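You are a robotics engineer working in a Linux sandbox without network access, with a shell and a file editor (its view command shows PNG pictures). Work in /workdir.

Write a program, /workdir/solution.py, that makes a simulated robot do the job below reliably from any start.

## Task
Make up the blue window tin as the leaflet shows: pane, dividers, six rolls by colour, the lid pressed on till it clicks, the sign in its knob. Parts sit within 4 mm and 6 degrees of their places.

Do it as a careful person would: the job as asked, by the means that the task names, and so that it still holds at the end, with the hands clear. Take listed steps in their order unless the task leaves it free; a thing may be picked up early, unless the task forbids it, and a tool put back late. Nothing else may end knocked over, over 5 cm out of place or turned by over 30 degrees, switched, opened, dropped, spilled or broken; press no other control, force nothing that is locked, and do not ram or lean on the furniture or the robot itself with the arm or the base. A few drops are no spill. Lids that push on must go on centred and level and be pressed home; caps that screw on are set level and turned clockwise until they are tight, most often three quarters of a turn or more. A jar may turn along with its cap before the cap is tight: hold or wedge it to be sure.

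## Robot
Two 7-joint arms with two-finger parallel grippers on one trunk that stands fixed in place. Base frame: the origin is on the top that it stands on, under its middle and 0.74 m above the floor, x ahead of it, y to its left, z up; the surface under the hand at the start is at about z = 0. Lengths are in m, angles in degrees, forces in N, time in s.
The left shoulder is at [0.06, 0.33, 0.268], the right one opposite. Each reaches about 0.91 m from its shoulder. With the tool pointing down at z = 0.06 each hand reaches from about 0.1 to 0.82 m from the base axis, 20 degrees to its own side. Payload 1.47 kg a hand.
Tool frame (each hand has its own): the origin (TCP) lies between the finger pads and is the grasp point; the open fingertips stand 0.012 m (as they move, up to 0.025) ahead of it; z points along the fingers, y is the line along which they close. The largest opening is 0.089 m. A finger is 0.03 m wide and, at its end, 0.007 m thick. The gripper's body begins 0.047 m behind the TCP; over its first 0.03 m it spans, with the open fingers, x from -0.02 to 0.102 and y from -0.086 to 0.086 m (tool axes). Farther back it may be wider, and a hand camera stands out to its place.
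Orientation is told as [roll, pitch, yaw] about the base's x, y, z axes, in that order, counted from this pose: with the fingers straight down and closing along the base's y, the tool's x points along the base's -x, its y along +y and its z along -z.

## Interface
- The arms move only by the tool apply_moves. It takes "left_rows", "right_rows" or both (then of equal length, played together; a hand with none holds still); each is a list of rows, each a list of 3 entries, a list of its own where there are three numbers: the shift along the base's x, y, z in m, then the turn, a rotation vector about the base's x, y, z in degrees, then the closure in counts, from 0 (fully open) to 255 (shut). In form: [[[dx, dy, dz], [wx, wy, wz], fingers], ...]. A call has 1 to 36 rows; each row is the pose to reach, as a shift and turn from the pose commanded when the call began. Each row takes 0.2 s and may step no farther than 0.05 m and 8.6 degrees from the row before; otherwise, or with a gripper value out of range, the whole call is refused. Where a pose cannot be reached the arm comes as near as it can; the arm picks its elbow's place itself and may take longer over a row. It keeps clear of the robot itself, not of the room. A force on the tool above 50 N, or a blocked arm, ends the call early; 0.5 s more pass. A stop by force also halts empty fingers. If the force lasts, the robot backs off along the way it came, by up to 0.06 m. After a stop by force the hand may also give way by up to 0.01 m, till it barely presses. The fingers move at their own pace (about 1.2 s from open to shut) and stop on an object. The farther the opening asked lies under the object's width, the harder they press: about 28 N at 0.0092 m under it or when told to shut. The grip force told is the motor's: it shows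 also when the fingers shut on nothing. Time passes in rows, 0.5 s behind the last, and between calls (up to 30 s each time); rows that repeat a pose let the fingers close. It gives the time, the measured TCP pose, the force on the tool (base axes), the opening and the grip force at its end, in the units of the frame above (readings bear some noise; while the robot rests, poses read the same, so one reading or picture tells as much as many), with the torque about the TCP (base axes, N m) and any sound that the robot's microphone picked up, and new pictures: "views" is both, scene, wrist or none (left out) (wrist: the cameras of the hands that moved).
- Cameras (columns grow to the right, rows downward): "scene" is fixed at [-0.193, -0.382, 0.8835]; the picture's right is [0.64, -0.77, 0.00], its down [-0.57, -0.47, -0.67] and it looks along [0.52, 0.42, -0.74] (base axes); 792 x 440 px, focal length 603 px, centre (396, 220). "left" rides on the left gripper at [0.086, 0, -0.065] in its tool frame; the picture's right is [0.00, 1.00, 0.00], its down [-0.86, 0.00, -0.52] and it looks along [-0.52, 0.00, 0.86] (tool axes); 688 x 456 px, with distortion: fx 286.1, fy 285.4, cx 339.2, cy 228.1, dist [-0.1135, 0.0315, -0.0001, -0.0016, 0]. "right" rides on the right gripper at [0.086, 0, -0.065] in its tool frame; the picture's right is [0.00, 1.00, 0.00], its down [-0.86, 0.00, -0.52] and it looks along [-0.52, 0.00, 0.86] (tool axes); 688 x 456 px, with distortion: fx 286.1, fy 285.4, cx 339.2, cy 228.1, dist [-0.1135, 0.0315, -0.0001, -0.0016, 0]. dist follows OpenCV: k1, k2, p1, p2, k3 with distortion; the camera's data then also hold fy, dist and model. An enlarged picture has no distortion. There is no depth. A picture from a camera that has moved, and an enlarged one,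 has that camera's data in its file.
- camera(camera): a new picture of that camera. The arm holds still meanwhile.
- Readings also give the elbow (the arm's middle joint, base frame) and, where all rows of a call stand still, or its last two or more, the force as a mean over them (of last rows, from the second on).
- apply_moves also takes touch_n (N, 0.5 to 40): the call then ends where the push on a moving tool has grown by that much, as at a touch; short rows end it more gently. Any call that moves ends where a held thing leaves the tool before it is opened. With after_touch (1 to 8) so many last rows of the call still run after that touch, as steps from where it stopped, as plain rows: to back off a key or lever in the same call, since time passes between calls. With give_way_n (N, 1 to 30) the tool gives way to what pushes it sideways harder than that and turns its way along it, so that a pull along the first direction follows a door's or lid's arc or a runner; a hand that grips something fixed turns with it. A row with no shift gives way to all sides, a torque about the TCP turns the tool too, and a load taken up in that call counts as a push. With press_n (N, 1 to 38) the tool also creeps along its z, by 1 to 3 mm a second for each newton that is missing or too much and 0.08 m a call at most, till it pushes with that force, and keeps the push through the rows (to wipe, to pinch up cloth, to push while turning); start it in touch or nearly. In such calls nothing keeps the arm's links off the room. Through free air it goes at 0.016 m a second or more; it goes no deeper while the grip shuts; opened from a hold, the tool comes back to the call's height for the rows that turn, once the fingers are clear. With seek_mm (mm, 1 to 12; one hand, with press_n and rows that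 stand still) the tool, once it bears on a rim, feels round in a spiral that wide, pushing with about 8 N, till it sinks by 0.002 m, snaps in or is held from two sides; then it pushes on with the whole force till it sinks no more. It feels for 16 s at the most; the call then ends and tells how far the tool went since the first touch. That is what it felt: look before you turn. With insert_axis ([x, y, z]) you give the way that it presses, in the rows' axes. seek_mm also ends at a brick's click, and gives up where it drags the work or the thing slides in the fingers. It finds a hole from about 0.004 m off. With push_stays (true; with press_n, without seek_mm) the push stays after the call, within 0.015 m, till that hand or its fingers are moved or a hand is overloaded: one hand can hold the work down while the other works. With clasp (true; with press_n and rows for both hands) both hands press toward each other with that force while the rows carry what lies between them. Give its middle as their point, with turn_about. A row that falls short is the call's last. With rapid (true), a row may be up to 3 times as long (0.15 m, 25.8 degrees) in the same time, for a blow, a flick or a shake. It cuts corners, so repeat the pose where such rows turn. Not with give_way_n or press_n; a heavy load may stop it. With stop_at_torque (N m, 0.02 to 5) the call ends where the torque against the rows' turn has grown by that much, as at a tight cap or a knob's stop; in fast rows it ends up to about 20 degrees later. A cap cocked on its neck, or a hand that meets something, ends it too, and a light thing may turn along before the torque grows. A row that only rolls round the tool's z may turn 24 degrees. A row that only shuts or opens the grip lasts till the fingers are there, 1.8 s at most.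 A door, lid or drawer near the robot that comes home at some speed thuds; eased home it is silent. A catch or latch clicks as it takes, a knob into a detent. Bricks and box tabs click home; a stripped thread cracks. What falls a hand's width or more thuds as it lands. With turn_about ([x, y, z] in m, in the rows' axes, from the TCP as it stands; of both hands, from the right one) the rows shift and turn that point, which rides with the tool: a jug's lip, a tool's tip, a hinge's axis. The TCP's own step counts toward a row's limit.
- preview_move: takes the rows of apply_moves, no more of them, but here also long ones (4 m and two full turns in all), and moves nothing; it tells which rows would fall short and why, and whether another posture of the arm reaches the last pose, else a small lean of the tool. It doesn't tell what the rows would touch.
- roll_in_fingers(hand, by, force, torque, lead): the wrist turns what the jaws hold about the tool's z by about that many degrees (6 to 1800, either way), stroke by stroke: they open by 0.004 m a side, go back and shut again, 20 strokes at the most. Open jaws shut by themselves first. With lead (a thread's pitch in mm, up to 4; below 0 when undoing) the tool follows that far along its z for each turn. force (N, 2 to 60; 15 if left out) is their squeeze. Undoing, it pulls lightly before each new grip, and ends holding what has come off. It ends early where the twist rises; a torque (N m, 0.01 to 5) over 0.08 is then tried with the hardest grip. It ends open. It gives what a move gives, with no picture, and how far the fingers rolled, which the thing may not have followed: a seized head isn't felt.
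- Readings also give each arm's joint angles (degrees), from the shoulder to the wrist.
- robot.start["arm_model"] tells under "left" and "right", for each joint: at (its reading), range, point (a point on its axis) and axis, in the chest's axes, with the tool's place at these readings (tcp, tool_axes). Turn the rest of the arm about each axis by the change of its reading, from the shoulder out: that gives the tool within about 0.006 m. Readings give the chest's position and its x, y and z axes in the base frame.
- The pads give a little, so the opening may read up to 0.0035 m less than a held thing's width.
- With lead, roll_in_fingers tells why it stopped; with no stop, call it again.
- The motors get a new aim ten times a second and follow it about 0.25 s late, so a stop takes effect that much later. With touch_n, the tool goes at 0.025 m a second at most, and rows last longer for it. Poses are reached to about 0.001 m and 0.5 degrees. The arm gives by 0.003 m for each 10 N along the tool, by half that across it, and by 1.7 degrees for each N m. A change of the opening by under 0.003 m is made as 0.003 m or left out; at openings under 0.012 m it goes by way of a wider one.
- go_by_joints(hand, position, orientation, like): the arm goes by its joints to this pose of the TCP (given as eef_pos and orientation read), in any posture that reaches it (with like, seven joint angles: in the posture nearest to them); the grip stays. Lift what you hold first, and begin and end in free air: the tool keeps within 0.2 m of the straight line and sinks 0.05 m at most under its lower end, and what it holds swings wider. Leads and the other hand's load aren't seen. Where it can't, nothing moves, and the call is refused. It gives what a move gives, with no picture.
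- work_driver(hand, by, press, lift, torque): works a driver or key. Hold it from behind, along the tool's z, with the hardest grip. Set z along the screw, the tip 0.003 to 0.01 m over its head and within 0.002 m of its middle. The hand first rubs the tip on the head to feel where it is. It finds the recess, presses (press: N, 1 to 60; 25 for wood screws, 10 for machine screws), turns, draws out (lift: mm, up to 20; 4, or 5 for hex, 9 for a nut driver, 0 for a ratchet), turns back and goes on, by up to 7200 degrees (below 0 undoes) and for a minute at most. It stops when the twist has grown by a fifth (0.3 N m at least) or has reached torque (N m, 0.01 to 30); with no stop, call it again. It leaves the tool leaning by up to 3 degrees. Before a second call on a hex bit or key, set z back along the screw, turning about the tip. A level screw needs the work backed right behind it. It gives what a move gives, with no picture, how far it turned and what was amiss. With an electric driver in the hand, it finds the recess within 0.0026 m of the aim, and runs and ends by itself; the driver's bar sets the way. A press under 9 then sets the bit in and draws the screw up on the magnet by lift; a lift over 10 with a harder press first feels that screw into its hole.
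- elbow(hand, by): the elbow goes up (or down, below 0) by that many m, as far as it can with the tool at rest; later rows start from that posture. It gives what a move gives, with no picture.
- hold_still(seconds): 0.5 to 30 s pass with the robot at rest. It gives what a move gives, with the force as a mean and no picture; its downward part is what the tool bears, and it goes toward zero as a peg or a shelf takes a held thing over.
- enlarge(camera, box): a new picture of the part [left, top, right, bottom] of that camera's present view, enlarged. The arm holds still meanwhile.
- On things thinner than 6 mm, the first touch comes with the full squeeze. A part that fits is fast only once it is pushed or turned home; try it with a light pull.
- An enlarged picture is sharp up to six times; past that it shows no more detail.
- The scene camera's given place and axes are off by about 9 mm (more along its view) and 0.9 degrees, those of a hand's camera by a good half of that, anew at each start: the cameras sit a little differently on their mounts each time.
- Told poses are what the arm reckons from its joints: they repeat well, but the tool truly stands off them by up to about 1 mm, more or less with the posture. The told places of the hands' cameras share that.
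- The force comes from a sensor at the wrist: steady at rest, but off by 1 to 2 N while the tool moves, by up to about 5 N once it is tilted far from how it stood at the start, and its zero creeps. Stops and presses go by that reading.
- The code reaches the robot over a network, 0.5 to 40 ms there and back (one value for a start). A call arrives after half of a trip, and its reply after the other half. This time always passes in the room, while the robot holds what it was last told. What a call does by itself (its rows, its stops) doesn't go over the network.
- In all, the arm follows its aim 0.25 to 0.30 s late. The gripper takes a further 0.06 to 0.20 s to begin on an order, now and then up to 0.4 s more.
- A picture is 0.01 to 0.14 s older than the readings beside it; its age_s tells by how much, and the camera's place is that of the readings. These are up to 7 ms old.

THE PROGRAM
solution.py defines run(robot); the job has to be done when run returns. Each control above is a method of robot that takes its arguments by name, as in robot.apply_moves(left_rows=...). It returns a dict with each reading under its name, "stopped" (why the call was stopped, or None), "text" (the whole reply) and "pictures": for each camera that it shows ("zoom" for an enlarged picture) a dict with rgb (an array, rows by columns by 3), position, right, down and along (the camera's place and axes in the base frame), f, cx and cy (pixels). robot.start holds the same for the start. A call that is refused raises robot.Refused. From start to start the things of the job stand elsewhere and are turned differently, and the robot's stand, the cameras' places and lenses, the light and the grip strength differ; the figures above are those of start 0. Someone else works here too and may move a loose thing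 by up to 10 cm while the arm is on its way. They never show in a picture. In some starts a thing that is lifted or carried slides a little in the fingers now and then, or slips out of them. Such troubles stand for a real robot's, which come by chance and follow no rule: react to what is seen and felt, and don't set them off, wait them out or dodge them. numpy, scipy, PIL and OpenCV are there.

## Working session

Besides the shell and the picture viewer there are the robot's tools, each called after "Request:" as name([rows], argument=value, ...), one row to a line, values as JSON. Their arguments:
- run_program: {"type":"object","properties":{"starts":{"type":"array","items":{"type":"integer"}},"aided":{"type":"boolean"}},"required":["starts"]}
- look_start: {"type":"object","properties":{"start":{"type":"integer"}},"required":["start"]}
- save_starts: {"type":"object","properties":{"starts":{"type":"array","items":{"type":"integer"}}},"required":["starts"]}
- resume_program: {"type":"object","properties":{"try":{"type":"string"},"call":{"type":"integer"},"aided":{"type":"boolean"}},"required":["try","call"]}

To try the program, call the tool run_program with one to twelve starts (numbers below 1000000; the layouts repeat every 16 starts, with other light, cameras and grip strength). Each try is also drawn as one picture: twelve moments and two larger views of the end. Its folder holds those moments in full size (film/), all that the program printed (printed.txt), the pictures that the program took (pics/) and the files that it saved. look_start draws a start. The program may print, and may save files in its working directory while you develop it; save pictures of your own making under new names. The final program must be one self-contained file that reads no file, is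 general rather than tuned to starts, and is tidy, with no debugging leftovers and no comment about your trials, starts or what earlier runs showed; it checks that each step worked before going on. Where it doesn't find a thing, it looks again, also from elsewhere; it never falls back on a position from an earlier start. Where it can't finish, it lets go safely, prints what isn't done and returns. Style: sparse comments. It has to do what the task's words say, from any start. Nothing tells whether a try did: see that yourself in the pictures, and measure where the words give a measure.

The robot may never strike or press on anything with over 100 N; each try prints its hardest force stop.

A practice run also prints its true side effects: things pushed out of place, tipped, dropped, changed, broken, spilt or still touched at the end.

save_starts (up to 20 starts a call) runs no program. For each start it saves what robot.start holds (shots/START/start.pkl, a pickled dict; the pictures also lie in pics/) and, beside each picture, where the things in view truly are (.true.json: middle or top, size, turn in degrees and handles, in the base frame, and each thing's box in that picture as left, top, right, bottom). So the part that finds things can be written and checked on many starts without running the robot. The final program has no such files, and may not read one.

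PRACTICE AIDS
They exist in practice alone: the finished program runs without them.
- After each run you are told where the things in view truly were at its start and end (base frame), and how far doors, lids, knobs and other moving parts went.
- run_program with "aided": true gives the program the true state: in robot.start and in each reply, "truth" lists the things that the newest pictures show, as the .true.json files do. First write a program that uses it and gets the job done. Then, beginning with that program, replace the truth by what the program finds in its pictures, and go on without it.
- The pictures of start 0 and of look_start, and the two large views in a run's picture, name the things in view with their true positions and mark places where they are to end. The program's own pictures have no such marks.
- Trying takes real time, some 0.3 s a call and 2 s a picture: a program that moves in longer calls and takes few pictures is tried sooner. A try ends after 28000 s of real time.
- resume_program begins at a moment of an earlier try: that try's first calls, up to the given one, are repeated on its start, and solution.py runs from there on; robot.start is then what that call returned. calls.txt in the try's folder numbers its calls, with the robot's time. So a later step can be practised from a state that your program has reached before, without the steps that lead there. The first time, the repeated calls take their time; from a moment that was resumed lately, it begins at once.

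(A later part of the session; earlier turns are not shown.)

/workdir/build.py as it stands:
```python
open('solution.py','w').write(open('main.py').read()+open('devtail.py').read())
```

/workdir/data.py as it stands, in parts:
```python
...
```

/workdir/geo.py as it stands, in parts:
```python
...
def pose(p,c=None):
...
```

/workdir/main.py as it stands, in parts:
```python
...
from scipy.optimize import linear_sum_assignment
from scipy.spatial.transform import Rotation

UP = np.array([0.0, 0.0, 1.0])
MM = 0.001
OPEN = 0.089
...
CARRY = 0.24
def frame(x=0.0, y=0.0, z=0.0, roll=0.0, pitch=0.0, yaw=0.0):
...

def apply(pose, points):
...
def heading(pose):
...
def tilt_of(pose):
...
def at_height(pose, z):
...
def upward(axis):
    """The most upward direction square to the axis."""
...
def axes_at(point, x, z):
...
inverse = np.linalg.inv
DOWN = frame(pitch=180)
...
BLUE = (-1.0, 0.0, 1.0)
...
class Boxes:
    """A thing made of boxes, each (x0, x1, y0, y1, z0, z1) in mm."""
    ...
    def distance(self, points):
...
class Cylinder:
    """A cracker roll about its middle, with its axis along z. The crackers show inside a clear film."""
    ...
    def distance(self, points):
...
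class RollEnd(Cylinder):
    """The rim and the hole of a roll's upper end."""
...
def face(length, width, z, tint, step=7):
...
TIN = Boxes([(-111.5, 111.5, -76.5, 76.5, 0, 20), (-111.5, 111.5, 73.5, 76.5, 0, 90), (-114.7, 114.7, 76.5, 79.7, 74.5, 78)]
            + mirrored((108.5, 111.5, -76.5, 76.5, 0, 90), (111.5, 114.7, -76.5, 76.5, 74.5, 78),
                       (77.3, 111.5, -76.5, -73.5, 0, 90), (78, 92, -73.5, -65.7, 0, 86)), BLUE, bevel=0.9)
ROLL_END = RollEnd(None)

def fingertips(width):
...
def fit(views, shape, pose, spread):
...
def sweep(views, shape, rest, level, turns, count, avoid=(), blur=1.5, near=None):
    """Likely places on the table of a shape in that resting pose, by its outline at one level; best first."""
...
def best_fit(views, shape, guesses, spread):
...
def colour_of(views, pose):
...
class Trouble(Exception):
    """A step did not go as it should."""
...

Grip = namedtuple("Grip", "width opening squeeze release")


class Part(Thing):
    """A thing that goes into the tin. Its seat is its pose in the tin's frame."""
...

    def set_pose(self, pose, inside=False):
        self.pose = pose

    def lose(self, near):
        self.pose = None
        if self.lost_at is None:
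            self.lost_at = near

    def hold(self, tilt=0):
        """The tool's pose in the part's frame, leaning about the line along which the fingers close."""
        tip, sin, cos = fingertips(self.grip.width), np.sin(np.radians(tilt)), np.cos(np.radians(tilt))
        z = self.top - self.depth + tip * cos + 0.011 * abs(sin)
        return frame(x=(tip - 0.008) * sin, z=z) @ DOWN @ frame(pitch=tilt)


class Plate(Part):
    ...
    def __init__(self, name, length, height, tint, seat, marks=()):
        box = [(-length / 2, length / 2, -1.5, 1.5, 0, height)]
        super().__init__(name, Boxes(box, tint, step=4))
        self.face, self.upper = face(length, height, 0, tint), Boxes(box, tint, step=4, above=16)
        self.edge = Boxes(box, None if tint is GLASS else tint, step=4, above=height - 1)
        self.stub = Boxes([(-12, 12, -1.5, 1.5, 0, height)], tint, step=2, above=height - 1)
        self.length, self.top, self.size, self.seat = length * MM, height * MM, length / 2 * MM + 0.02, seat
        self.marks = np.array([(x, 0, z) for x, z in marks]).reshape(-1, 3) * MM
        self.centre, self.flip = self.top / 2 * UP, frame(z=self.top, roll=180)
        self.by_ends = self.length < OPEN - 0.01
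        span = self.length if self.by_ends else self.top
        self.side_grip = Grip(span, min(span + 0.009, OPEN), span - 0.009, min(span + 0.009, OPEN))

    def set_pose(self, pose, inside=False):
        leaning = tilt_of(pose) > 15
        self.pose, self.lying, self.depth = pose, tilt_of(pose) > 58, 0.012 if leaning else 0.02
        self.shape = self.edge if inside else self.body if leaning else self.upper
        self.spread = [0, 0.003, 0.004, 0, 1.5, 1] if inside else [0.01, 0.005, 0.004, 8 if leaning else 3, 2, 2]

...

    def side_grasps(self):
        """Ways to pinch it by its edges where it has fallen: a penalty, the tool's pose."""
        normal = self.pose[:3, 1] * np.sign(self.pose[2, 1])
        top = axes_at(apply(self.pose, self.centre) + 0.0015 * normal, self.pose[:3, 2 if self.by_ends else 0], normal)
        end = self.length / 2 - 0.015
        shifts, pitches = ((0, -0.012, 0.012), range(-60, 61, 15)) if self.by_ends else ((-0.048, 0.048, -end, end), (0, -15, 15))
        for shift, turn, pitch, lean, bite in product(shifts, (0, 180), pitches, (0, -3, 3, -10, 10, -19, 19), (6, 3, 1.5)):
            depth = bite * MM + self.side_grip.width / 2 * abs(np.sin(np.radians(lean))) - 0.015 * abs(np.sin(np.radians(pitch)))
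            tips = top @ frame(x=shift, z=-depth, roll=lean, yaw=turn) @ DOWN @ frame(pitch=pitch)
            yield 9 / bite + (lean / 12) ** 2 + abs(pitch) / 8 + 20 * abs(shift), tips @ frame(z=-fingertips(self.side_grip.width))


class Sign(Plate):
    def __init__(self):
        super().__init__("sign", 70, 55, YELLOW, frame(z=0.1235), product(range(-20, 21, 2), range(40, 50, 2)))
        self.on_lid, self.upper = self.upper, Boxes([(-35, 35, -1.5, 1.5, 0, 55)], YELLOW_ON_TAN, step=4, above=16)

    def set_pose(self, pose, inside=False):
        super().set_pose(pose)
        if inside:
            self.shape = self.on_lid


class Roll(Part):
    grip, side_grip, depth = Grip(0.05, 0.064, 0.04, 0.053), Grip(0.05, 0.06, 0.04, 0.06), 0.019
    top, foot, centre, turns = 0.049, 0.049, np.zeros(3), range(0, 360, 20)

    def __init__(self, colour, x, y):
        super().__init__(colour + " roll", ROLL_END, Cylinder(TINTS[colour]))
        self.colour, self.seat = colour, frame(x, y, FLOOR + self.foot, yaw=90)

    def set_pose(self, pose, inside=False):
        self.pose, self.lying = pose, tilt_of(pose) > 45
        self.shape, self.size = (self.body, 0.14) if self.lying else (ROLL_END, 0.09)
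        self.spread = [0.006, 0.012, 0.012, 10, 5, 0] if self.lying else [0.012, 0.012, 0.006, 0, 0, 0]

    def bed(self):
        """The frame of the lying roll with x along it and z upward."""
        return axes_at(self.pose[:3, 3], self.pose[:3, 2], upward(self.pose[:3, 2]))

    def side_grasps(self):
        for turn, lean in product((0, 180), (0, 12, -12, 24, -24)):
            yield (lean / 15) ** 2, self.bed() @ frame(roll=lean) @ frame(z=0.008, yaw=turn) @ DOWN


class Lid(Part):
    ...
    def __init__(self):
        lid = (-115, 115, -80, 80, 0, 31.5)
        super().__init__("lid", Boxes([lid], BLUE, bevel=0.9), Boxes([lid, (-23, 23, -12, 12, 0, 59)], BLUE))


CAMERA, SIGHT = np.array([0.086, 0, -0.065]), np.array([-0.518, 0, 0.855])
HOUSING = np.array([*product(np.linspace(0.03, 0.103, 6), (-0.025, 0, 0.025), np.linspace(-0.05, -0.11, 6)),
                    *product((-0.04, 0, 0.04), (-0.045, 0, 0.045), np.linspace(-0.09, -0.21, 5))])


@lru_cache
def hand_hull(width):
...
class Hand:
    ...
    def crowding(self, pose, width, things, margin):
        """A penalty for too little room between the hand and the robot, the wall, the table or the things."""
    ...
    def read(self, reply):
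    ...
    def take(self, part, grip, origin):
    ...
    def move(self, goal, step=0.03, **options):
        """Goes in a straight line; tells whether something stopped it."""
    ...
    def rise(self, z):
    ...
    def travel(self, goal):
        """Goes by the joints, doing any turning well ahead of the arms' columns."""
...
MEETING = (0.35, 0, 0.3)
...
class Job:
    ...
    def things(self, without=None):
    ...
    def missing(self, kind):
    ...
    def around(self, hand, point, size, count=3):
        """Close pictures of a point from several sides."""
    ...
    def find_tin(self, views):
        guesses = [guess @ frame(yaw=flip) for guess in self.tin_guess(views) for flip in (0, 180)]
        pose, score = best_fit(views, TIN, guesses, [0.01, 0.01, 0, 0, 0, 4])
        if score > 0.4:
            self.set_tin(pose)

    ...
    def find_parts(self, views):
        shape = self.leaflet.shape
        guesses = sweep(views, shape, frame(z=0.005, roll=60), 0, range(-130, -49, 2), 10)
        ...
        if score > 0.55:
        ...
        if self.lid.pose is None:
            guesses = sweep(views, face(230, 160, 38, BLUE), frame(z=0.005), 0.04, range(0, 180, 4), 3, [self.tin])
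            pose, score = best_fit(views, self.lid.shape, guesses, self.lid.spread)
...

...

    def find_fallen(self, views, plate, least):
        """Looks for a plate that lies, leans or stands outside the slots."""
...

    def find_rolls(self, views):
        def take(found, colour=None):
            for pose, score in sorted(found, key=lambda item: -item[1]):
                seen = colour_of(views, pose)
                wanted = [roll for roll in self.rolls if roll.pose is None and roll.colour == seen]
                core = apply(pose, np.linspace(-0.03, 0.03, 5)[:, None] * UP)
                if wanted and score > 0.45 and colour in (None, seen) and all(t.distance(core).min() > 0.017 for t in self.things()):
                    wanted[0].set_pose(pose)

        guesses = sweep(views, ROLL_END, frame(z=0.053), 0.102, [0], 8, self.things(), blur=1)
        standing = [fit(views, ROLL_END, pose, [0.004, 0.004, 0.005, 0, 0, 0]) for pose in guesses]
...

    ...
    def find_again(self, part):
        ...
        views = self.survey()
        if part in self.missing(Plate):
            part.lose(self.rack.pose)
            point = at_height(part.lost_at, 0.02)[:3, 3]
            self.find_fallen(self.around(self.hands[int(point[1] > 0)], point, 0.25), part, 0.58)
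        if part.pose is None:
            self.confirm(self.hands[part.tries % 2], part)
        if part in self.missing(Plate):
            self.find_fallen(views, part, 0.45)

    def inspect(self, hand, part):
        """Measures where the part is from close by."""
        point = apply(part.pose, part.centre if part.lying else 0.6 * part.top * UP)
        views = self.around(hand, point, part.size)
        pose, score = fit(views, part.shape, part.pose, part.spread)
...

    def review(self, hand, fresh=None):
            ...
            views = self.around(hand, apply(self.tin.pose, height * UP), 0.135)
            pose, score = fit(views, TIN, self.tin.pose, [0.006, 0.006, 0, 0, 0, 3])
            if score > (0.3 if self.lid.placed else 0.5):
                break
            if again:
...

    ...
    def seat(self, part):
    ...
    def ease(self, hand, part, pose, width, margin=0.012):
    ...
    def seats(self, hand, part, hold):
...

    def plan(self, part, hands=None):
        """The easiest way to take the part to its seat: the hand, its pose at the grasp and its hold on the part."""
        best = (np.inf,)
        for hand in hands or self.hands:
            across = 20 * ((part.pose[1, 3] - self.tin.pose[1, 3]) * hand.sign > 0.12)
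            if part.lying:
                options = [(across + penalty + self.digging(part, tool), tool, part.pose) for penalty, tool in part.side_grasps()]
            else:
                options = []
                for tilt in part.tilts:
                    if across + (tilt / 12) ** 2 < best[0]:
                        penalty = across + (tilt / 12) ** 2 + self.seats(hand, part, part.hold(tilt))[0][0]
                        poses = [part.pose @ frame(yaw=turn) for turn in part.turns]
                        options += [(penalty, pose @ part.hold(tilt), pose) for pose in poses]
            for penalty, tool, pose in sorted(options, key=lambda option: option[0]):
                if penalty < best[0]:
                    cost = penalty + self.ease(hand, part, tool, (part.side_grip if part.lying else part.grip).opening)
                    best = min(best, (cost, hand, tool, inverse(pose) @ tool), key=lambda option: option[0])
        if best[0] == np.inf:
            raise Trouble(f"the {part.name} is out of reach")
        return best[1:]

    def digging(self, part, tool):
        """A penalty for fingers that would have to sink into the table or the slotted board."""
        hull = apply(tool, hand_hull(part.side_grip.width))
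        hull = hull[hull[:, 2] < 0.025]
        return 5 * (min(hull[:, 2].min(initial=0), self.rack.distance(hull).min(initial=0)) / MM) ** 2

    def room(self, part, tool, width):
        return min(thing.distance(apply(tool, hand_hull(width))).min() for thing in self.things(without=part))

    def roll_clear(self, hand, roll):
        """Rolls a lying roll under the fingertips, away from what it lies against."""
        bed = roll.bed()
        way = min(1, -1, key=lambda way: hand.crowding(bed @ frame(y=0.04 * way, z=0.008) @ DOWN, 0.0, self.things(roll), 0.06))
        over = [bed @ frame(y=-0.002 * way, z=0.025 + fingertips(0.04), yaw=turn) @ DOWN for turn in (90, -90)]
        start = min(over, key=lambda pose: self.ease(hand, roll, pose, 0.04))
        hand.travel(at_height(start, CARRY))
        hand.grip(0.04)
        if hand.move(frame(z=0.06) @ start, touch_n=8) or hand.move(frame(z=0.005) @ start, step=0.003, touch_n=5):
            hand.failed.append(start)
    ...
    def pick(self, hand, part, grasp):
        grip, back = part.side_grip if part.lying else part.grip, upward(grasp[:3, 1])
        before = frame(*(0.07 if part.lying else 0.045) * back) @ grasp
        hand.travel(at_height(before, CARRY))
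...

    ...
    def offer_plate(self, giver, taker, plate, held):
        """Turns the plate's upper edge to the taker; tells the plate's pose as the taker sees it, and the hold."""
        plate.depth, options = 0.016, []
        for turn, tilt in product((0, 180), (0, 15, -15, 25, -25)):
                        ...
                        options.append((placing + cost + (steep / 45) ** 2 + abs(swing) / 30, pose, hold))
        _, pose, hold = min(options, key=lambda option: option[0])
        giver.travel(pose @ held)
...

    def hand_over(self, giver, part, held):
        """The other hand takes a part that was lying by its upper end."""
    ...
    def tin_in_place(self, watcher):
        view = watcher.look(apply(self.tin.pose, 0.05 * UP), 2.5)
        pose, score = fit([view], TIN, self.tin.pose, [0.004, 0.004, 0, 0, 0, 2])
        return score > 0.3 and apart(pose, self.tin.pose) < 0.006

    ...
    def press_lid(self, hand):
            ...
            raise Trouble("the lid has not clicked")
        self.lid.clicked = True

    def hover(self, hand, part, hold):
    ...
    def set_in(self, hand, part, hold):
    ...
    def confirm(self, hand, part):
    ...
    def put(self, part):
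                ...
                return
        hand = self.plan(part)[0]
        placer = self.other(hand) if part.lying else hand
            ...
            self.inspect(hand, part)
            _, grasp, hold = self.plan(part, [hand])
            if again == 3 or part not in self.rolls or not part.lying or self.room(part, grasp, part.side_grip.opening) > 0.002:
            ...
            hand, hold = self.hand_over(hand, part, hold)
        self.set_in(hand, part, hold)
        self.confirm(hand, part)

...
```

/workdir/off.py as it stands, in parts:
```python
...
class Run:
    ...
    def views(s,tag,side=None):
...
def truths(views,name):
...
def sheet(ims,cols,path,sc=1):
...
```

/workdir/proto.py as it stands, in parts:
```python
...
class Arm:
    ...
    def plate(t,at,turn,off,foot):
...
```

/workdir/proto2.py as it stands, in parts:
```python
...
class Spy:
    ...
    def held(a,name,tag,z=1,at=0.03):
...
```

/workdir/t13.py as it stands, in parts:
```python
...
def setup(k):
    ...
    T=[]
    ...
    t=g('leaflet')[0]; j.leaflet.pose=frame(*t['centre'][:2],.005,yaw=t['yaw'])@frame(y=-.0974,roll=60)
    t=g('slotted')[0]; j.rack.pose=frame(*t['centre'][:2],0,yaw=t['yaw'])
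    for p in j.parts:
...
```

```bash
cd /workdir && sed -i "s/    t=g('slotted')\[0\]; j.rack.pose/    t=(g('slotted') or [dict(centre=[.3,.35],yaw=90)])[0]; j.rack.pose/" t13.py && python3 t13.py 1 && python3 - <<'E'
from t13 import *
for k in (8,10):
    j=setup(k); print(k,'tin',j.tin.pose[:2,3],heading(j.tin.pose), 'leaflet', j.leaflet.pose[:2,3])
    for p in j.rolls: print(p.name,p.pose[:3,3]*1000,p.pose[:3,2])
E
python3 build.py; cat sumlog.py
```

```text
1 l:1/1 l:1/1 l:0/10 l:1/10 r:1/1 r:1/1 r:1/1 r:1/1 r:1/1 r:1/1 r:0/1 l:0/1 1s
3 l:1/1 l:1/1 l:0/10 l:0/10 r:0/1 r:1/1 r:1/1 r:1/1 r:0/1 r:1/1 r:0/1 lt15:0/1 1s
5 l:1/0 l:1/0 l:0/10 l:0/10 r:1/1 r:1/1 r:1/1 l:1/0 r:1/1 r:1/1 r:0/1 lt15:0/0 1s
7 l:1/0 l:1/0 l:0/10 l:1/9 r:1/1 r:1/2 rL:1/0 r:1/1 r:1/1 rt15:1/9 r:0/1 l:0/0 1s
9 l:1/1 l:1/1 l:0/11 l:0/10 rt15:1/0 r:1/0 r:1/0 r:1/0 r:0/0 r:1/1 r:0/0 l:0/1 1s
11 l:1/0 l:1/0 lt25:0/9 l:0/9 r:1/1 rL:1/1 r:0/1 r:1/1 r:1/1 r:1/2 r:0/1 lt35:0/0 1s
13 l:1/1 l:1/0 l:1/10 l:1/10 r:1/2 rL:1/1 r:0/1 r:1/1 r:1/2 r:1/2 r:0/1 l:0/0 2s
15 l:1/0 l:1/1 l:0/10 l:1/10 r:1/1 r:1/1 r:1/1 rL:1/0 r:1/1 r:1/1 r:0/1 l:0/1 1s
8 tin [ 0.24 -0.13] 12.0 leaflet [ 0.55 -0.04]
white roll [ 432. -372.   57.] [0. 0. 1.]
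white roll [ 607. -449.   25.] [ 1.   -0.02  0.  ]
pink roll [ 433. -457.   57.] [0. 0. 1.]
pink roll [ 512. -285.   57.] [0. 0. 1.]
green roll [ 430. -287.   57.] [0. 0. 1.]
green roll [ 514. -370.   57.] [0. 0. 1.]
10 tin [0.27 0.19] 109.0 leaflet [0.53 0.2 ]
white roll [ 388. -157.   57.] [0. 0. 1.]
white roll [ 570. -303.   25.] [ 0.99 -0.14  0.  ]
pink roll [ 379. -281.   57.] [0. 0. 1.]
pink roll [476. -78.  57.] [0. 0. 1.]
green roll [382. -56.  57.] [0. 0. 1.]
green roll [ 561. -251.   25.] [ 0.99 -0.14  0.  ]
import sys,re,glob
for f in sorted(sum((glob.glob(f'runs/{a}*/log.txt') for a in sys.argv[1:]),[])):
    print('==',f.split('/')[1]); L=open(f).read().split('\n')
    for i,l in enumerate(L):
        bad=re.search(r'TROUBLE|REFUSED|END|Traceback|Error|missing: \w|False|heard: (?!snap)|left the tool|blocked|above',l)
        if 'touch' in l and not re.search(r'lower',L[i+1]): bad=1
        if bad: print(re.sub(r'np\.|apply_moves |stopped in row \d+ \(\w+ hand\)','',l)[:190])
```

Request:
run_program(starts=[214,215,217,218], aided=true)

```text
start 214: the program ran to its end; ended at 1215 s after 676 calls; force stops 0; side effects: none; picture: runs/020_start214/film.png
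truly, at the start (base frame, m): blue window tin middle [0.221, 0.012, 0.045], turned -73.0 degrees; window pane middle [0.402, 0.314, 0.05], turned -81.0 degrees; long divider middle [0.353, 0.306, 0.036], turned -81.0 degrees; short divider middle [0.259, 0.26, 0.036], turned -81.0 degrees; short divider middle [0.299, 0.327, 0.036], turned -81.0 degrees; yellow sign middle [0.205, 0.282, 0.036], turned -81.0 degrees; white cracker roll middle [0.384, -0.284, 0.057], turned -73.0 degrees; white cracker roll middle [0.475, -0.358, 0.057], turned -33.0 degrees; pink cracker roll middle [0.394, -0.368, 0.057], turned -33.0 degrees; pink cracker roll middle [0.455, -0.19, 0.057], turned -113.0 degrees; green cracker roll middle [0.374, -0.199, 0.057], turned -113.0 degrees; green cracker roll middle [0.465, -0.274, 0.057], turned -73.0 degrees; blue tin lid middle [0.248, -0.308, 0.038], turned 94.0 degrees; roll board middle [0.332, -0.29, 0.004], turned -83.0 degrees; cracker tin leaflet middle [0.579, 0.051, 0.133], turned -85.0 degrees; slotted board middle [0.304, 0.298, 0.011], turned -81.0 degrees
truly, at the end (base frame, m): blue window tin middle [0.222, 0.012, 0.045], turned -73.0 degrees; window pane middle [0.152, -0.009, 0.046], turned -74.0 degrees; short divider middle [0.213, 0.047, 0.032], turned 16.0 degrees; yellow sign middle [0.22, 0.011, 0.151], turned -74.0 degrees; blue tin lid middle [0.22, 0.011, 0.108], turned 107.0 degrees; slotted board middle [0.303, 0.298, 0.011], turned -81.0 degrees; roll board middle [0.332, -0.29, 0.004], turned -83.0 degrees
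The tin is made up.

start 215: the program ran to its end; ended at 1410 s after 746 calls; force stops 0; side effects: none; picture: runs/020_start215/film.png
truly, at the start (base frame, m): blue window tin middle [0.28, 0.164, 0.045], turned 166.0 degrees; window pane middle [0.462, 0.511, 0.05], turned -79.0 degrees; long divider middle [0.413, 0.502, 0.036], turned -79.0 degrees; short divider middle [0.321, 0.453, 0.036], turned -79.0 degrees; short divider middle [0.358, 0.522, 0.036], turned -79.0 degrees; yellow sign middle [0.266, 0.474, 0.036], turned -79.0 degrees; white cracker roll middle [0.386, -0.108, 0.057], turned -82.0 degrees; white cracker roll middle [0.464, -0.196, 0.057], turned -42.0 degrees; pink cracker roll middle [0.39, -0.315, 0.025], turned -174.0 degrees; pink cracker roll middle [0.471, -0.027, 0.057], turned -122.0 degrees; green cracker roll middle [0.39, -0.023, 0.057], turned -122.0 degrees; green cracker roll middle [0.468, -0.111, 0.057], turned -82.0 degrees; blue tin lid middle [0.213, -0.113, 0.038], turned -113.0 degrees; roll board middle [0.334, -0.106, 0.004], turned -92.0 degrees; cracker tin leaflet middle [0.617, 0.192, 0.133], turned -92.0 degrees
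truly, at the end (base frame, m): blue window tin middle [0.281, 0.167, 0.045], turned 166.0 degrees; window pane middle [0.298, 0.237, 0.046], turned 166.0 degrees; short divider middle [0.245, 0.172, 0.032], turned 76.0 degrees; short divider middle [0.316, 0.156, 0.032], turned 76.0 degrees; yellow sign middle [0.281, 0.169, 0.151], turned 166.0 degrees; white cracker roll middle [0.359, 0.182, 0.053], turned 15.0 degrees; pink cracker roll middle [0.288, 0.198, 0.053], turned -115.0 degrees; green cracker roll middle [0.219, 0.214, 0.053], turned -24.0 degrees; blue tin lid middle [0.281, 0.168, 0.108], turned 166.0 degrees; slotted board middle [0.363, 0.492, 0.011], turned -79.0 degrees; roll board middle [0.334, -0.106, 0.004], turned -92.0 degrees
Trying again: the pink roll is not in the fingers.
Trying again: there is no way to the green roll's seat.
The tin is made up.

start 217: the program ran to its end; ended at 1450 s after 813 calls; force stops 0; side effects: none; picture: runs/020_start217/film.png
truly, at the start (base frame, m): blue window tin middle [0.217, -0.15, 0.045], turned 115.0 degrees; window pane middle [0.45, 0.173, 0.05], turned -88.0 degrees; long divider middle [0.4, 0.171, 0.036], turned -88.0 degrees; short divider middle [0.301, 0.138, 0.036], turned -88.0 degrees; short divider middle [0.349, 0.2, 0.036], turned -88.0 degrees; yellow sign middle [0.25, 0.166, 0.036], turned -88.0 degrees; white cracker roll middle [0.404, -0.441, 0.057], turned -76.0 degrees; white cracker roll middle [0.492, -0.52, 0.057], turned -36.0 degrees; pink cracker roll middle [0.41, -0.525, 0.057], turned -36.0 degrees; pink cracker roll middle [0.484, -0.249, 0.049], turned -30.0 degrees; green cracker roll middle [0.399, -0.356, 0.057], turned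 -116.0 degrees; green cracker roll middle [0.486, -0.435, 0.057], turned -76.0 degrees; blue tin lid middle [0.237, -0.485, 0.037], turned -90.0 degrees; cracker tin leaflet middle [0.624, -0.091, 0.133], turned -88.0 degrees; roll board middle [0.353, -0.444, 0.004], turned -86.0 degrees; slotted board middle [0.35, 0.17, 0.011], turned -88.0 degrees
truly, at the end (base frame, m): blue window tin middle [0.217, -0.149, 0.045], turned 114.0 degrees; window pane middle [0.284, -0.121, 0.046], turned -67.0 degrees; short divider middle [0.23, -0.183, 0.032], turned 24.0 degrees; short divider middle [0.201, -0.117, 0.032], turned -157.0 degrees; yellow sign middle [0.219, -0.148, 0.151], turned -67.0 degrees; white cracker roll middle [0.276, -0.202, 0.053], turned 8.0 degrees; pink cracker roll middle [0.249, -0.135, 0.053], turned -27.0 degrees; blue tin lid middle [0.219, -0.148, 0.108], turned 114.0 degrees; slotted board middle [0.349, 0.17, 0.011], turned -89.0 degrees; roll board middle [0.353, -0.444, 0.004], turned -86.0 degrees
Trying again: the white roll seems to have been moved.
Trying again: the white roll is not where it was.
Trying again: the sign is not in the fingers.
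The tin is made up.

start 218: the program ran to its end; ended at 2630 s after 1427 calls; force stops 0; side effects: none; picture: runs/020_start218/film.png
truly, at the start (base frame, m): blue window tin middle [0.264, 0.186, 0.045], turned 109.0 degrees; window pane middle [0.486, 0.448, 0.05], turned -98.0 degrees; long divider middle [0.437, 0.455, 0.036], turned -98.0 degrees; short divider middle [0.333, 0.438, 0.036], turned -98.0 degrees; short divider middle [0.391, 0.491, 0.036], turned -98.0 degrees; yellow sign middle [0.288, 0.475, 0.036], turned -98.0 degrees; white cracker roll middle [0.388, -0.157, 0.057], turned -84.0 degrees; white cracker roll middle [0.57, -0.303, 0.025], turned -98.0 degrees; pink cracker roll middle [0.379, -0.281, 0.057], turned 9.0 degrees; pink cracker roll middle [0.476, -0.078, 0.057], turned -124.0 degrees; green cracker roll middle [0.382, -0.056, 0.057], turned -134.0 degrees; green cracker roll middle [0.561, -0.251, 0.025], turned -98.0 degrees; blue tin lid middle [0.21, -0.143, 0.038], turned 71.0 degrees; roll board middle [0.337, -0.153, 0.004], turned -94.0 degrees; cracker tin leaflet middle [0.627, 0.192, 0.133], turned -94.0 degrees; slotted board middle [0.387, 0.462, 0.011], turned -98.0 degrees
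truly, at the end (base frame, m): blue window tin middle [0.266, 0.189, 0.045], turned 109.0 degrees; window pane middle [0.335, 0.212, 0.046], turned 109.0 degrees; yellow sign middle [0.343, 0.326, 0.014], turned -160.0 degrees; blue tin lid middle [0.267, 0.189, 0.108], turned 109.0 degrees; roll board middle [0.337, -0.153, 0.004], turned -94.0 degrees; slotted board middle [0.386, 0.461, 0.011], turned -98.0 degrees
Trying again: the pink roll is not in the fingers.
Trying again: the sign is not in the fingers.
Trying again: the tin is not to be found.
Trying again: the tin is not to be found.
Trying again: the tin is not to be found.
Trying again: the tin is not to be found.
Trying again: the tin is not to be found.
Not done: sign
```

```bash
cd /workdir && cp main.py main_v3.py && python3 sumlog.py 020 | cut -c1-170 | head -120
```

```text
== 020_start214
  1215 END mem 369 []
== 020_start215
   663   #342 right [471.1 -26.2 238.0] F [-0.9, 0.7, -0.7] w 0.0394 : the held thing left the tool
   663 TROUBLE #342 pick:pink_roll the pink roll is not in the fingers [0.72]
  1103   REFUSED #576 go_by_joints right [0.217 0.209 0.24 ] [  -0.   15. -104.] it found no way there; nothing moved
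  1103   REFUSED #577 go_by_joints right [0.217 0.209 0.24 ] [  -0.   15. -104.] it found no way there; nothing moved
  1103   REFUSED #578 go_by_joints right [0.217 0.209 0.24 ] [  -0.   15. -104.] it found no way there; nothing moved
  1103 TROUBLE #578 set_in:green_roll there is no way to the green roll's seat []
  1410 END mem 366 [('pink roll', 2), ('green roll', 2)]
== 020_start217
    45   REFUSED #35 go_by_joints left [ 0.291 -0.239  0.337] [  0.  -0. 128.] it found no way there; nothing moved
   527 TROUBLE #283 pick:white_roll the white roll seems to have been moved [0.39]
   563 TROUBLE #308 inspect:white_roll the white roll is not where it was [0.28]
  1284   #705 left [218.1 -147.9 212.7] F [1.8, -0.5, -0.7] w 0.0 : the held thing left the tool
  1284 TROUBLE #705 lower the sign is not in the fingers []
  1327 find_parts #735 sign None  missing: sign
  1377 check:sign #764 False [0.96] [-4.1 -0.7 -0.6][-0.6 -0.0 -0.4] vs truth [0.7 -0.5 -0.6] tilt 0
  1450 END mem 383 [('white roll', 3), ('sign', 2)]
== 020_start218
   614   #314 right [567.0 -302.6 74.8] F [-0.6, 0.8, 1.3] w 0.04 : touch
   651   #330 right [568.0 -307.6 73.1] F [-0.1, 0.3, 1.2] w 0.04 : touch
   836   #430 go_by_joints right [396.2 -140.0 255.0] F [-3.3, 6.8, -0.3] w 0.0395 heard: thud | stopped (right hand): the held thing left the tool
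   836 TROUBLE #430 set_in:pink_roll the pink roll is not in the fingers []
   992 check:pink_roll #509 False [0.84] [-2.5 -1.0 0.3][0.0 0.0 -0.0] vs truth [-0.7 -0.7 0.3] tilt 0
  1607   #836 go_by_joints left [330.6 362.8 248.2] F [0.1, 0.6, -0.5] w 0.0 heard: thud | stopped (left hand): the held thing left the tool
  1607 TROUBLE #836 set_in:sign the sign is not in the fingers []
  1644 find_parts #863 sign None  missing: sign
  1727 find_parts #910 sign None  missing: sign
  1756 TROUBLE #922 review the tin is not to be found [0.47, 0.26, 0.29]
  1790 find_parts #947 sign None  missing: sign
  1872 find_parts #994 sign None  missing: sign
  1900 TROUBLE #1006 review the tin is not to be found [0.44, 0.25, 0.29]
  1935 find_parts #1031 sign None  missing: sign
  2019 find_parts #1078 sign None  missing: sign
  2048 TROUBLE #1090 review the tin is not to be found [0.4, 0.31, 0.29]
  2082 find_parts #1115 sign None  missing: sign
  2165 find_parts #1162 sign None  missing: sign
  2194 TROUBLE #1174 review the tin is not to be found [0.32, 0.32, 0.29]
  2228 find_parts #1199 sign None  missing: sign
  2310 find_parts #1246 sign None  missing: sign
  2338 TROUBLE #1258 review the tin is not to be found [0.21, 0.43, 0.29]
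  2371 find_parts #1283 sign None  missing: sign
  2452 find_parts #1330 sign None  missing: sign
  2515 find_parts #1367 sign None  missing: sign
  2598 find_parts #1414 sign None  missing: sign
  2630 END mem 416 [('pink roll', 3), ('sign', 8)]
```

```bash
cd /workdir
grep -n -A14 "TROUBLE #836" runs/020_start218/log.txt | cut -c1-220; cat > t23.py <<'E'
from off import *
import glob,itertools
R=Run('020_start218'); m=R.m
R.m=[e for e in m if 863<e['n']<=890]; V=R.views('')
print([(v.e['n'],v.e['tag']) for v in V]); print(truths(V,'sign'))
sheet([v.picture['rgb'] for v in V[:6]],3,'v/a.png',0.7)
E
python3 t23.py
```

```text
153:  1607 TROUBLE #836 set_in:sign the sign is not in the fingers []
154-  1607 recover #836 
155-  1644 find_parts #863 sign None  missing: sign
156-  1727 find_parts #910 sign None  missing: sign
157-  1756 TROUBLE #922 review the tin is not to be found [0.47, 0.26, 0.29]
158-  1756 recover #922 
159-  1790 find_parts #947 sign None  missing: sign
160-  1872 find_parts #994 sign None  missing: sign
161-  1900 TROUBLE #1006 review the tin is not to be found [0.44, 0.25, 0.29]
162-  1900 recover #1006 
163-  1935 find_parts #1031 sign None  missing: sign
164-  2019 find_parts #1078 sign None  missing: sign
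165-  2048 TROUBLE #1090 review the tin is not to be found [0.4, 0.31, 0.29]
166-  2048 recover #1090 
167-  2082 find_parts #1115 sign None  missing: sign
[(866, ''), (869, ''), (872, ''), (878, 'review'), (882, 'review'), (885, 'review'), (888, 'review overview')]
[{'name': 'yellow sign', 'centre': [0.343, 0.326, 0.014], 'size': [0.07, 0.003, 0.055], 'yaw': -160.0, 'tilt': 94, 'foot_top_z': [0.0, 0.027]}]
```

View /workdir/v/a.png

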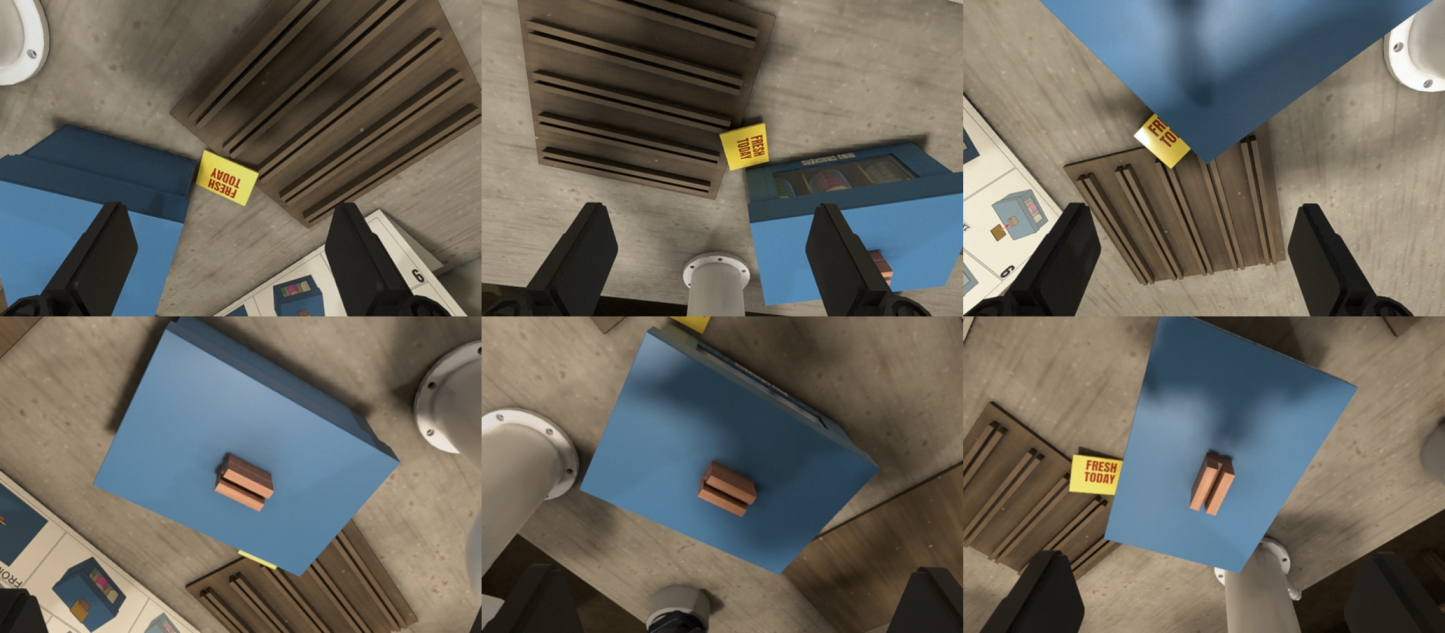

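```bash
cd /workdir && cat > ed.py <<'E'
class Ed:
    def __init__(s,f='/workdir/main.py'): s.f=f; s.s=open(f).read()
    def rep(s,a,b):
        assert s.s.count(a)==1,(s.s.count(a),a)
        s.s=s.s.replace(a,b)
    def between(s,a,z,b):
        assert s.s.count(a)==1,(s.s.count(a),a)
        i=s.s.index(a); k=s.s.index(z,i+len(a)); s.s=s.s[:i]+b+s.s[k:]
    def save(s): compile(s.s,s.f,'exec'); open(s.f,'w').write(s.s)
E
python3 - <<'E'
from ed import Ed
e=Ed()
e.rep("ROLL_END = RollEnd(None)","CLOSED_TIN = Boxes([(-111.5, 111.5, -76.5, 76.5, 0, 80), (-115, 115, -80, 80, 78.5, 110)], BLUE, bevel=0.9)\nROLL_END = RollEnd(None)")
e.rep('''Grip = namedtuple("Grip", "width opening squeeze release")
''','''Grip = namedtuple("Grip", "width opening squeeze release")
Plan = namedtuple("Plan", "cost hand grip grasp hold")
SLOPES = [frame(), *(frame(**{axis: angle}) for axis in ("roll", "pitch") for angle in (20, -20, 40, -40))]
''')
e.rep('''        self.by_ends = self.length < OPEN - 0.01
        span = self.length if self.by_ends else self.top
        self.side_grip = Grip(span, min(span + 0.009, OPEN), span - 0.009, min(span + 0.009, OPEN))
''','''        self.core = np.array(list(product(np.linspace(-0.5, 0.5, 5) * self.length, [0], (0, self.top))))
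''')
e.rep("[0.01, 0.005, 0.004, 8 if leaning else 3, 2, 2]","[0.01, 0.005, 0.004, *((8, 3, 5) if leaning else (3, 2, 2))]")
e.between('''    def side_grasps(self):
        """Ways to pinch''','''

class Sign''','''    def guesses(self, places):
        """Poses in which it may have come to rest, each with the shape and the spread to fit."""
        for level in (0.004, 0.04, 0.1):
            for flat, slope in product(places(self.face, frame(z=level), level, range(0, 180, 5)), SLOPES):
                yield self.body, flat @ slope @ frame(roll=90) @ frame(*-self.centre), [0.008, 0.015, 0.008, 12, 3, 10]
        for foot in (0.002, 0.02):
            for pose in places(self.edge, frame(z=foot), foot + self.top, range(0, 180, 2), blur=1):
                yield self.upper, pose, [0.008, 0.008, 0.008, 12, 3, 3]

    def bed(self):
        """The frame of the lying plate's upper face, with x along it."""
        normal = self.pose[:3, 1] * np.sign(self.pose[2, 1])
        return axes_at(apply(self.pose, self.centre) + 0.0015 * normal, self.pose[:3, 0], normal)

    def side_grasps(self):
        """Ways to pinch it by two edges where it lies: a penalty, the grip and the tool's pose."""
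        end = self.length / 2 - 0.015
        pinches = [(self.top, turn, shift, pitch) for turn in (0, 180) for shift in {min(end, 0.048), end} for pitch in range(-15, 46, 15)]
        if self.length < OPEN - 0.01:
            pinches += [(self.length, 90, shift, pitch) for shift in (0, -0.012, 0.012) for pitch in range(-60, 61, 15)]
        for (span, turn, shift, pitch), lean, bite, half in product(pinches, (0, -3, 3, -10, 10, -19, 19), (6, 3, 1.5), (0, 180)):
            depth = bite * MM + span / 2 * abs(np.sin(np.radians(lean))) - 0.015 * abs(np.sin(np.radians(pitch)))
            tips = self.bed() @ frame(yaw=turn) @ frame(x=shift, z=-depth, roll=lean) @ frame(pitch=pitch) @ frame(yaw=half) @ DOWN
            wide = min(span + 0.009, OPEN)
            penalty = 9 / bite + (lean / 12) ** 2 + abs(pitch) / 8 + 40 * abs(shift)
            yield penalty, Grip(span, wide, span - 0.009, wide), tips @ frame(z=-fingertips(span))

    def strokes(self):
        """Ways to draw it aside: the frame where the fingertips bear on it, their way, and its own."""
        for shift, way in product((0, -0.25, 0.25), 0.04 * Cylinder.ring[::2]):
            yield self.bed() @ frame(shift * self.length), way, way
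''')
e.rep('''    grip, side_grip, depth = Grip(0.05, 0.064, 0.04, 0.053), Grip(0.05, 0.06, 0.04, 0.06), 0.019
''','''    grip, depth, core = Grip(0.05, 0.064, 0.04, 0.053), 0.019, np.linspace(-0.03, 0.03, 5)[:, None] * UP
''')
e.between('''    def set_pose(self, pose, inside=False):
        self.pose, self.lying = pose, tilt_of(pose) > 45''','''    def bed(self):
        """The frame of the lying roll''','''    def set_pose(self, pose, inside=False):
        self.pose = pose @ DOWN if pose[2, 2] < 0 else pose
        self.lying, leaning = tilt_of(self.pose) > 45, tilt_of(self.pose) > 8
        self.shape, self.size = (self.body, 0.14) if leaning else (ROLL_END, 0.09)
        self.spread = [0.008, 0.012, 0.012, 10, 6, 0] if leaning else [0.012, 0.012, 0.006, 0, 0, 0]

    def guesses(self, places):
        for level in (0.03, 0.06, 0.09, 0.12):
            for flat, slope in product(places(self.body, frame(z=level, pitch=90), level, range(0, 180, 10)), (0, 25, -25, 50, -50)):
                yield self.body, flat @ frame(pitch=slope), [0.015, 0.008, 0.015, 10, 14, 0]
        for level in (0.102, 0.135, 0.16):
            for pose in places(ROLL_END, frame(z=level - self.top), level, [0], blur=1):
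                yield ROLL_END, pose, [0.004, 0.004, 0.012, 0, 0, 0]

''')
e.rep('''            yield (lean / 15) ** 2, self.bed() @ frame(roll=lean) @ frame(z=0.008, yaw=turn) @ DOWN
''','''            yield (lean / 15) ** 2, Grip(0.05, 0.06, 0.04, 0.06), self.bed() @ frame(roll=lean) @ frame(z=0.008, yaw=turn) @ DOWN

    def strokes(self):
        for side in (-1, 1):
            way = 0.032 * side * self.bed()[:3, 1]
            yield self.bed() @ frame(y=-0.002 * side, z=0.025), way, way / 2
''')
e.rep('''Boxes([lid, (-23, 23, -12, 12, 0, 59)], BLUE))
''','''Boxes([lid, (-23, 23, -12, 12, 0, 59)], BLUE))
        self.face, self.core = face(230, 160, 31.5, BLUE), np.array([[0, 0, 0.03]])

    def guesses(self, places):
        for level in (0.04, 0.07, 0.1, 0.12):
            for flat, slope in product(places(self.face, frame(z=level - 0.0315), level, range(0, 180, 4)), SLOPES):
                yield self.shape, flat @ slope, [0.015, 0.015, 0.015, 12, 12, 4]
''')
e.rep('''face(230, 160, 38, BLUE), frame(z=0.005), 0.04''','''self.lid.face, frame(z=0.007), 0.04''')
e.rep("pose, score = best_fit(views, TIN, guesses,","pose, score = best_fit(views, self.tin.shape, guesses,")
e.between("    def find_fallen(self, views, plate, least):","    def find_rolls",'''    def find_fallen(self, views, part, least):
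        """Looks for a part that lies, leans or stands anywhere, above all near where it was lost."""
        def places(shape, rest, level, turns, blur=1.5):
            return sweep(views, shape, rest, level, turns, 4, self.things(), blur, part.lost_at)

        found = [(*fit(views, shape, pose, spread), shape, spread) for shape, pose, spread in part.guesses(places)]
        found = [item for item in sorted(found, key=lambda item: -item[1]) if self.may_be(views, part, item[0])]
        found = [fit(views, shape, pose, spread) for pose, _, shape, spread in found[:6]] + [item[:2] for item in found[:1]]
        for pose, score in sorted(found, key=lambda item: -item[1]):
            if score > least and self.may_be(views, part, pose):
                return part.set_pose(pose)

    def may_be(self, views, part, pose):
        """Whether the part could be at that pose, by its colour and by what else is there."""
        core = apply(pose, part.core)
        gaps = np.min([core[:, 2]] + [thing.distance(core) for thing in self.things()], 0)
        if part in self.rolls:
            return gaps.min() > 0.017 and colour_of(views, pose) == part.colour
        return gaps.min() > -0.006 and all(thing.distance(core).max() > 0.006 for thing in self.things(without=self.tin))

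''')
e.between("        def take(found, colour=None):","        guesses = sweep(views, ROLL_END",'''        def take(found, colour=None):
            for pose, score in sorted(found, key=lambda item: -item[1]):
                for roll in self.missing(Roll):
                    if score > 0.45 and colour in (None, roll.colour) and self.may_be(views, roll, pose):
                        roll.set_pose(pose)

''')
e.between("        if part in self.missing(Plate):\n            part.lose(self.rack.pose)","\n    def inspect",'''        if part.pose is None:
            part.lose(self.rack.pose if isinstance(part, Plate) else self.tin.pose)
            point = at_height(part.lost_at, 0.04)[:3, 3]
            self.find_fallen(self.around(self.hands[int(point[1] > 0)], point, 0.25, 4), part, 0.56)
        if part.pose is None:
            self.confirm(self.hands[part.tries % 2], part)
        if part.pose is None:
            self.find_fallen(views, part, 0.45)
''')
e.rep('''            pose, score = fit(views, TIN, self.tin.pose, [0.006, 0.006, 0, 0, 0, 3])
            if score > (0.3 if self.lid.placed else 0.5):
''','''            pose, score = fit(views, self.tin.shape, self.tin.pose, [0.006, 0.006, 0, 0, 0, 3])
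            if score > (0.2 if again else 0.5):
''')
e.rep("fit([view], TIN, self.tin.pose,","fit([view], self.tin.shape, self.tin.pose,")
e.between("    def plan(self, part, hands=None):","        before = frame(*(0.07",'''    def plan(self, part, hands=None):
        """The easiest way to take the part to its seat."""
        best = Plan(np.inf, None, None, None, None)
        for hand in hands or self.hands:
            across, options = 20 * ((part.pose[1, 3] - self.tin.pose[1, 3]) * hand.sign > 0.12), []
            if part.lying:
                options = [(across + penalty + self.digging(tool, grip), grip, tool, part.pose) for penalty, grip, tool in part.side_grasps()]
            for tilt in part.tilts:
                if not part.lying and across + (tilt / 12) ** 2 < best.cost:
                    penalty = across + (tilt / 12) ** 2 + self.seats(hand, part, part.hold(tilt))[0][0]
                    poses = [part.pose @ frame(yaw=turn) for turn in part.turns]
                    options += [(penalty, part.grip, pose @ part.hold(tilt), pose) for pose in poses]
            for penalty, grip, tool, pose in sorted(options, key=lambda option: option[0]):
                if penalty < best.cost and penalty + hand.crowding(tool, grip.opening, self.things(part), 0.012) < best.cost:
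                    cost = penalty + self.ease(hand, part, tool, grip.opening)
                    if cost < best.cost:
                        best = Plan(cost, hand, grip, tool, inverse(pose) @ tool)
        if best.hand is None:
            raise Trouble(f"the {part.name} is out of reach")
        return best

    def digging(self, tool, grip):
        """A penalty for fingers that would have to sink into the table or the slotted board."""
        hull = apply(tool, hand_hull(grip.width))
        hull = hull[hull[:, 2] < 0.025]
        return 5 * (min(hull[:, 2].min(initial=0), self.rack.distance(hull).min(initial=0)) / MM) ** 2

    def hemmed_in(self, part, plan):
        hull = apply(plan.grasp, hand_hull(plan.grip.opening))
        hull = hull[apply(inverse(part.bed()), hull)[:, 2] > 0.002]
        return any(thing.distance(hull).min() < 0.002 for thing in self.things(without=part))

    def draw_aside(self, hand, part):
        """Rolls or slides a lying part under the fingertips, away from what it lies against."""
        def cramped(stroke):
            core = apply(part.pose, part.core) + stroke[2]
            beside = [thing.distance(core + 0.02 * UP) for thing in self.things(part)]
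            return (np.maximum(0.07 - np.array(beside), 0) ** 2).sum() - np.minimum(self.rack.distance(core), 0).sum()

        options = []
        for rank, (touch, way, own) in enumerate(sorted(part.strokes(), key=cramped)[:3]):
            for turn, tilt in product((90, -90) if part in self.rolls else range(0, 360, 45), (0, 20, -20)):
                start = touch @ frame(z=0.005 * (tilt != 0), yaw=turn) @ DOWN @ frame(pitch=tilt) @ frame(z=-fingertips(0.03))
                if not options or np.allclose(way, options[0][2]):
                    options.append((self.ease(hand, part, start, 0.03) + abs(tilt) / 5 + rank, start, way, own))
        _, start, way, own = min(options, key=lambda option: option[0])
        hand.travel(at_height(start, CARRY))
        hand.grip(0.03)
        if hand.move(frame(z=0.06) @ start, touch_n=8) or hand.move(frame(z=0.005) @ start, step=0.003, touch_n=5):
            hand.failed.append(start)
            raise Trouble(f"the fingers met something over the {part.name}")
        hand.move(frame(z=-0.006) @ start, step=MM, touch_n=3)
        hand.move(frame(z=-0.002) @ hand.aim)
        hand.move(frame(*way) @ hand.aim, step=0.002, touch_n=10)
        hand.move(frame(z=0.01) @ hand.aim, step=0.002)
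        hand.rise(CARRY)
        part.pose = frame(*own) @ part.pose

    def pick(self, part, plan):
        _, hand, grip, grasp, _ = plan
        back = upward(grasp[:3, 1])
''')
e.between("        plate.depth, options = 0.016, []","        _, pose, hold = min(options",'''        plate.depth, options, in_the_way = 0.016, [], apply(held, hand_hull(giver.held.release))
        for turn, tilt, shift in product((0, 180), (0, 15, -15, 25, -25), (0, -0.02, 0.02)):
            hold = frame(shift, yaw=turn) @ plate.hold(tilt)
            gap = min(cdist(apply(frame(z=z) @ hold, hand_hull(0.03)), in_the_way).min() for z in (0, 0.02, 0.04))
            penalty = min(self.seats(taker, plate, hold)[0][0], 50) + (tilt / 12) ** 2 + 300 * abs(shift) + (max(0.012 - gap, 0) / MM) ** 2
            for side, lean, swing in product((90, -90), (30, 45, 60, 75), (0, 30, -30)):
                pose = frame(*MEETING, 0, -lean, swing - 90 * giver.sign) @ frame(*-plate.centre, yaw=side)
                steep = max(tilt_of(pose @ held @ DOWN), lean)
                if steep < 85 and all(penalty < option[0] for option in options):
                    cost = giver.cost(pose @ held, OPEN, []) + taker.cost(pose @ frame(z=0.1) @ hold, OPEN, [])
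                    options.append((penalty + cost + (steep / 45) ** 2 + abs(swing) / 30, pose, hold))
''')
e.rep("from scipy.spatial.transform","from scipy.spatial.distance import cdist\nfrom scipy.spatial.transform")
e.rep("hand = self.plan(part)[0]","hand = self.plan(part).hand")
e.between("            _, grasp, hold = self.plan(part, [hand])","        self.set_in(hand, part, hold)",'''            plan = self.plan(part, [hand])
            if again == 3 or not part.lying or not self.hemmed_in(part, plan):
                break
            self.draw_aside(hand, part)
        self.pick(part, plan)
        hand, hold = self.hand_over(hand, part, plan.hold) if part.lying else (hand, plan.hold)
''')
e.rep("        self.lid.clicked = True\n","        self.lid.clicked, self.tin.shape = True, CLOSED_TIN\n")
e.save()
E
grep -n "avoid" main.py; grep -n "TIN = " -A3 main.py
```

```text
348:def sweep(views, shape, rest, level, turns, count, avoid=(), blur=1.5, near=None):
362:    for thing in avoid:
164:TIN = Boxes([(-111.5, 111.5, -76.5, 76.5, 0, 20), (-111.5, 111.5, 73.5, 76.5, 0, 90), (-114.7, 114.7, 76.5, 79.7, 74.5, 78)]
165-            + mirrored((108.5, 111.5, -76.5, 76.5, 0, 90), (111.5, 114.7, -76.5, 76.5, 74.5, 78),
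166-                       (77.3, 111.5, -76.5, -73.5, 0, 90), (78, 92, -73.5, -65.7, 0, 86)), BLUE, bevel=0.9)
167:CLOSED_TIN = Boxes([(-111.5, 111.5, -76.5, 76.5, 0, 80), (-115, 115, -80, 80, 78.5, 110)], BLUE, bevel=0.9)
168-ROLL_END = RollEnd(None)
169-
170-
```

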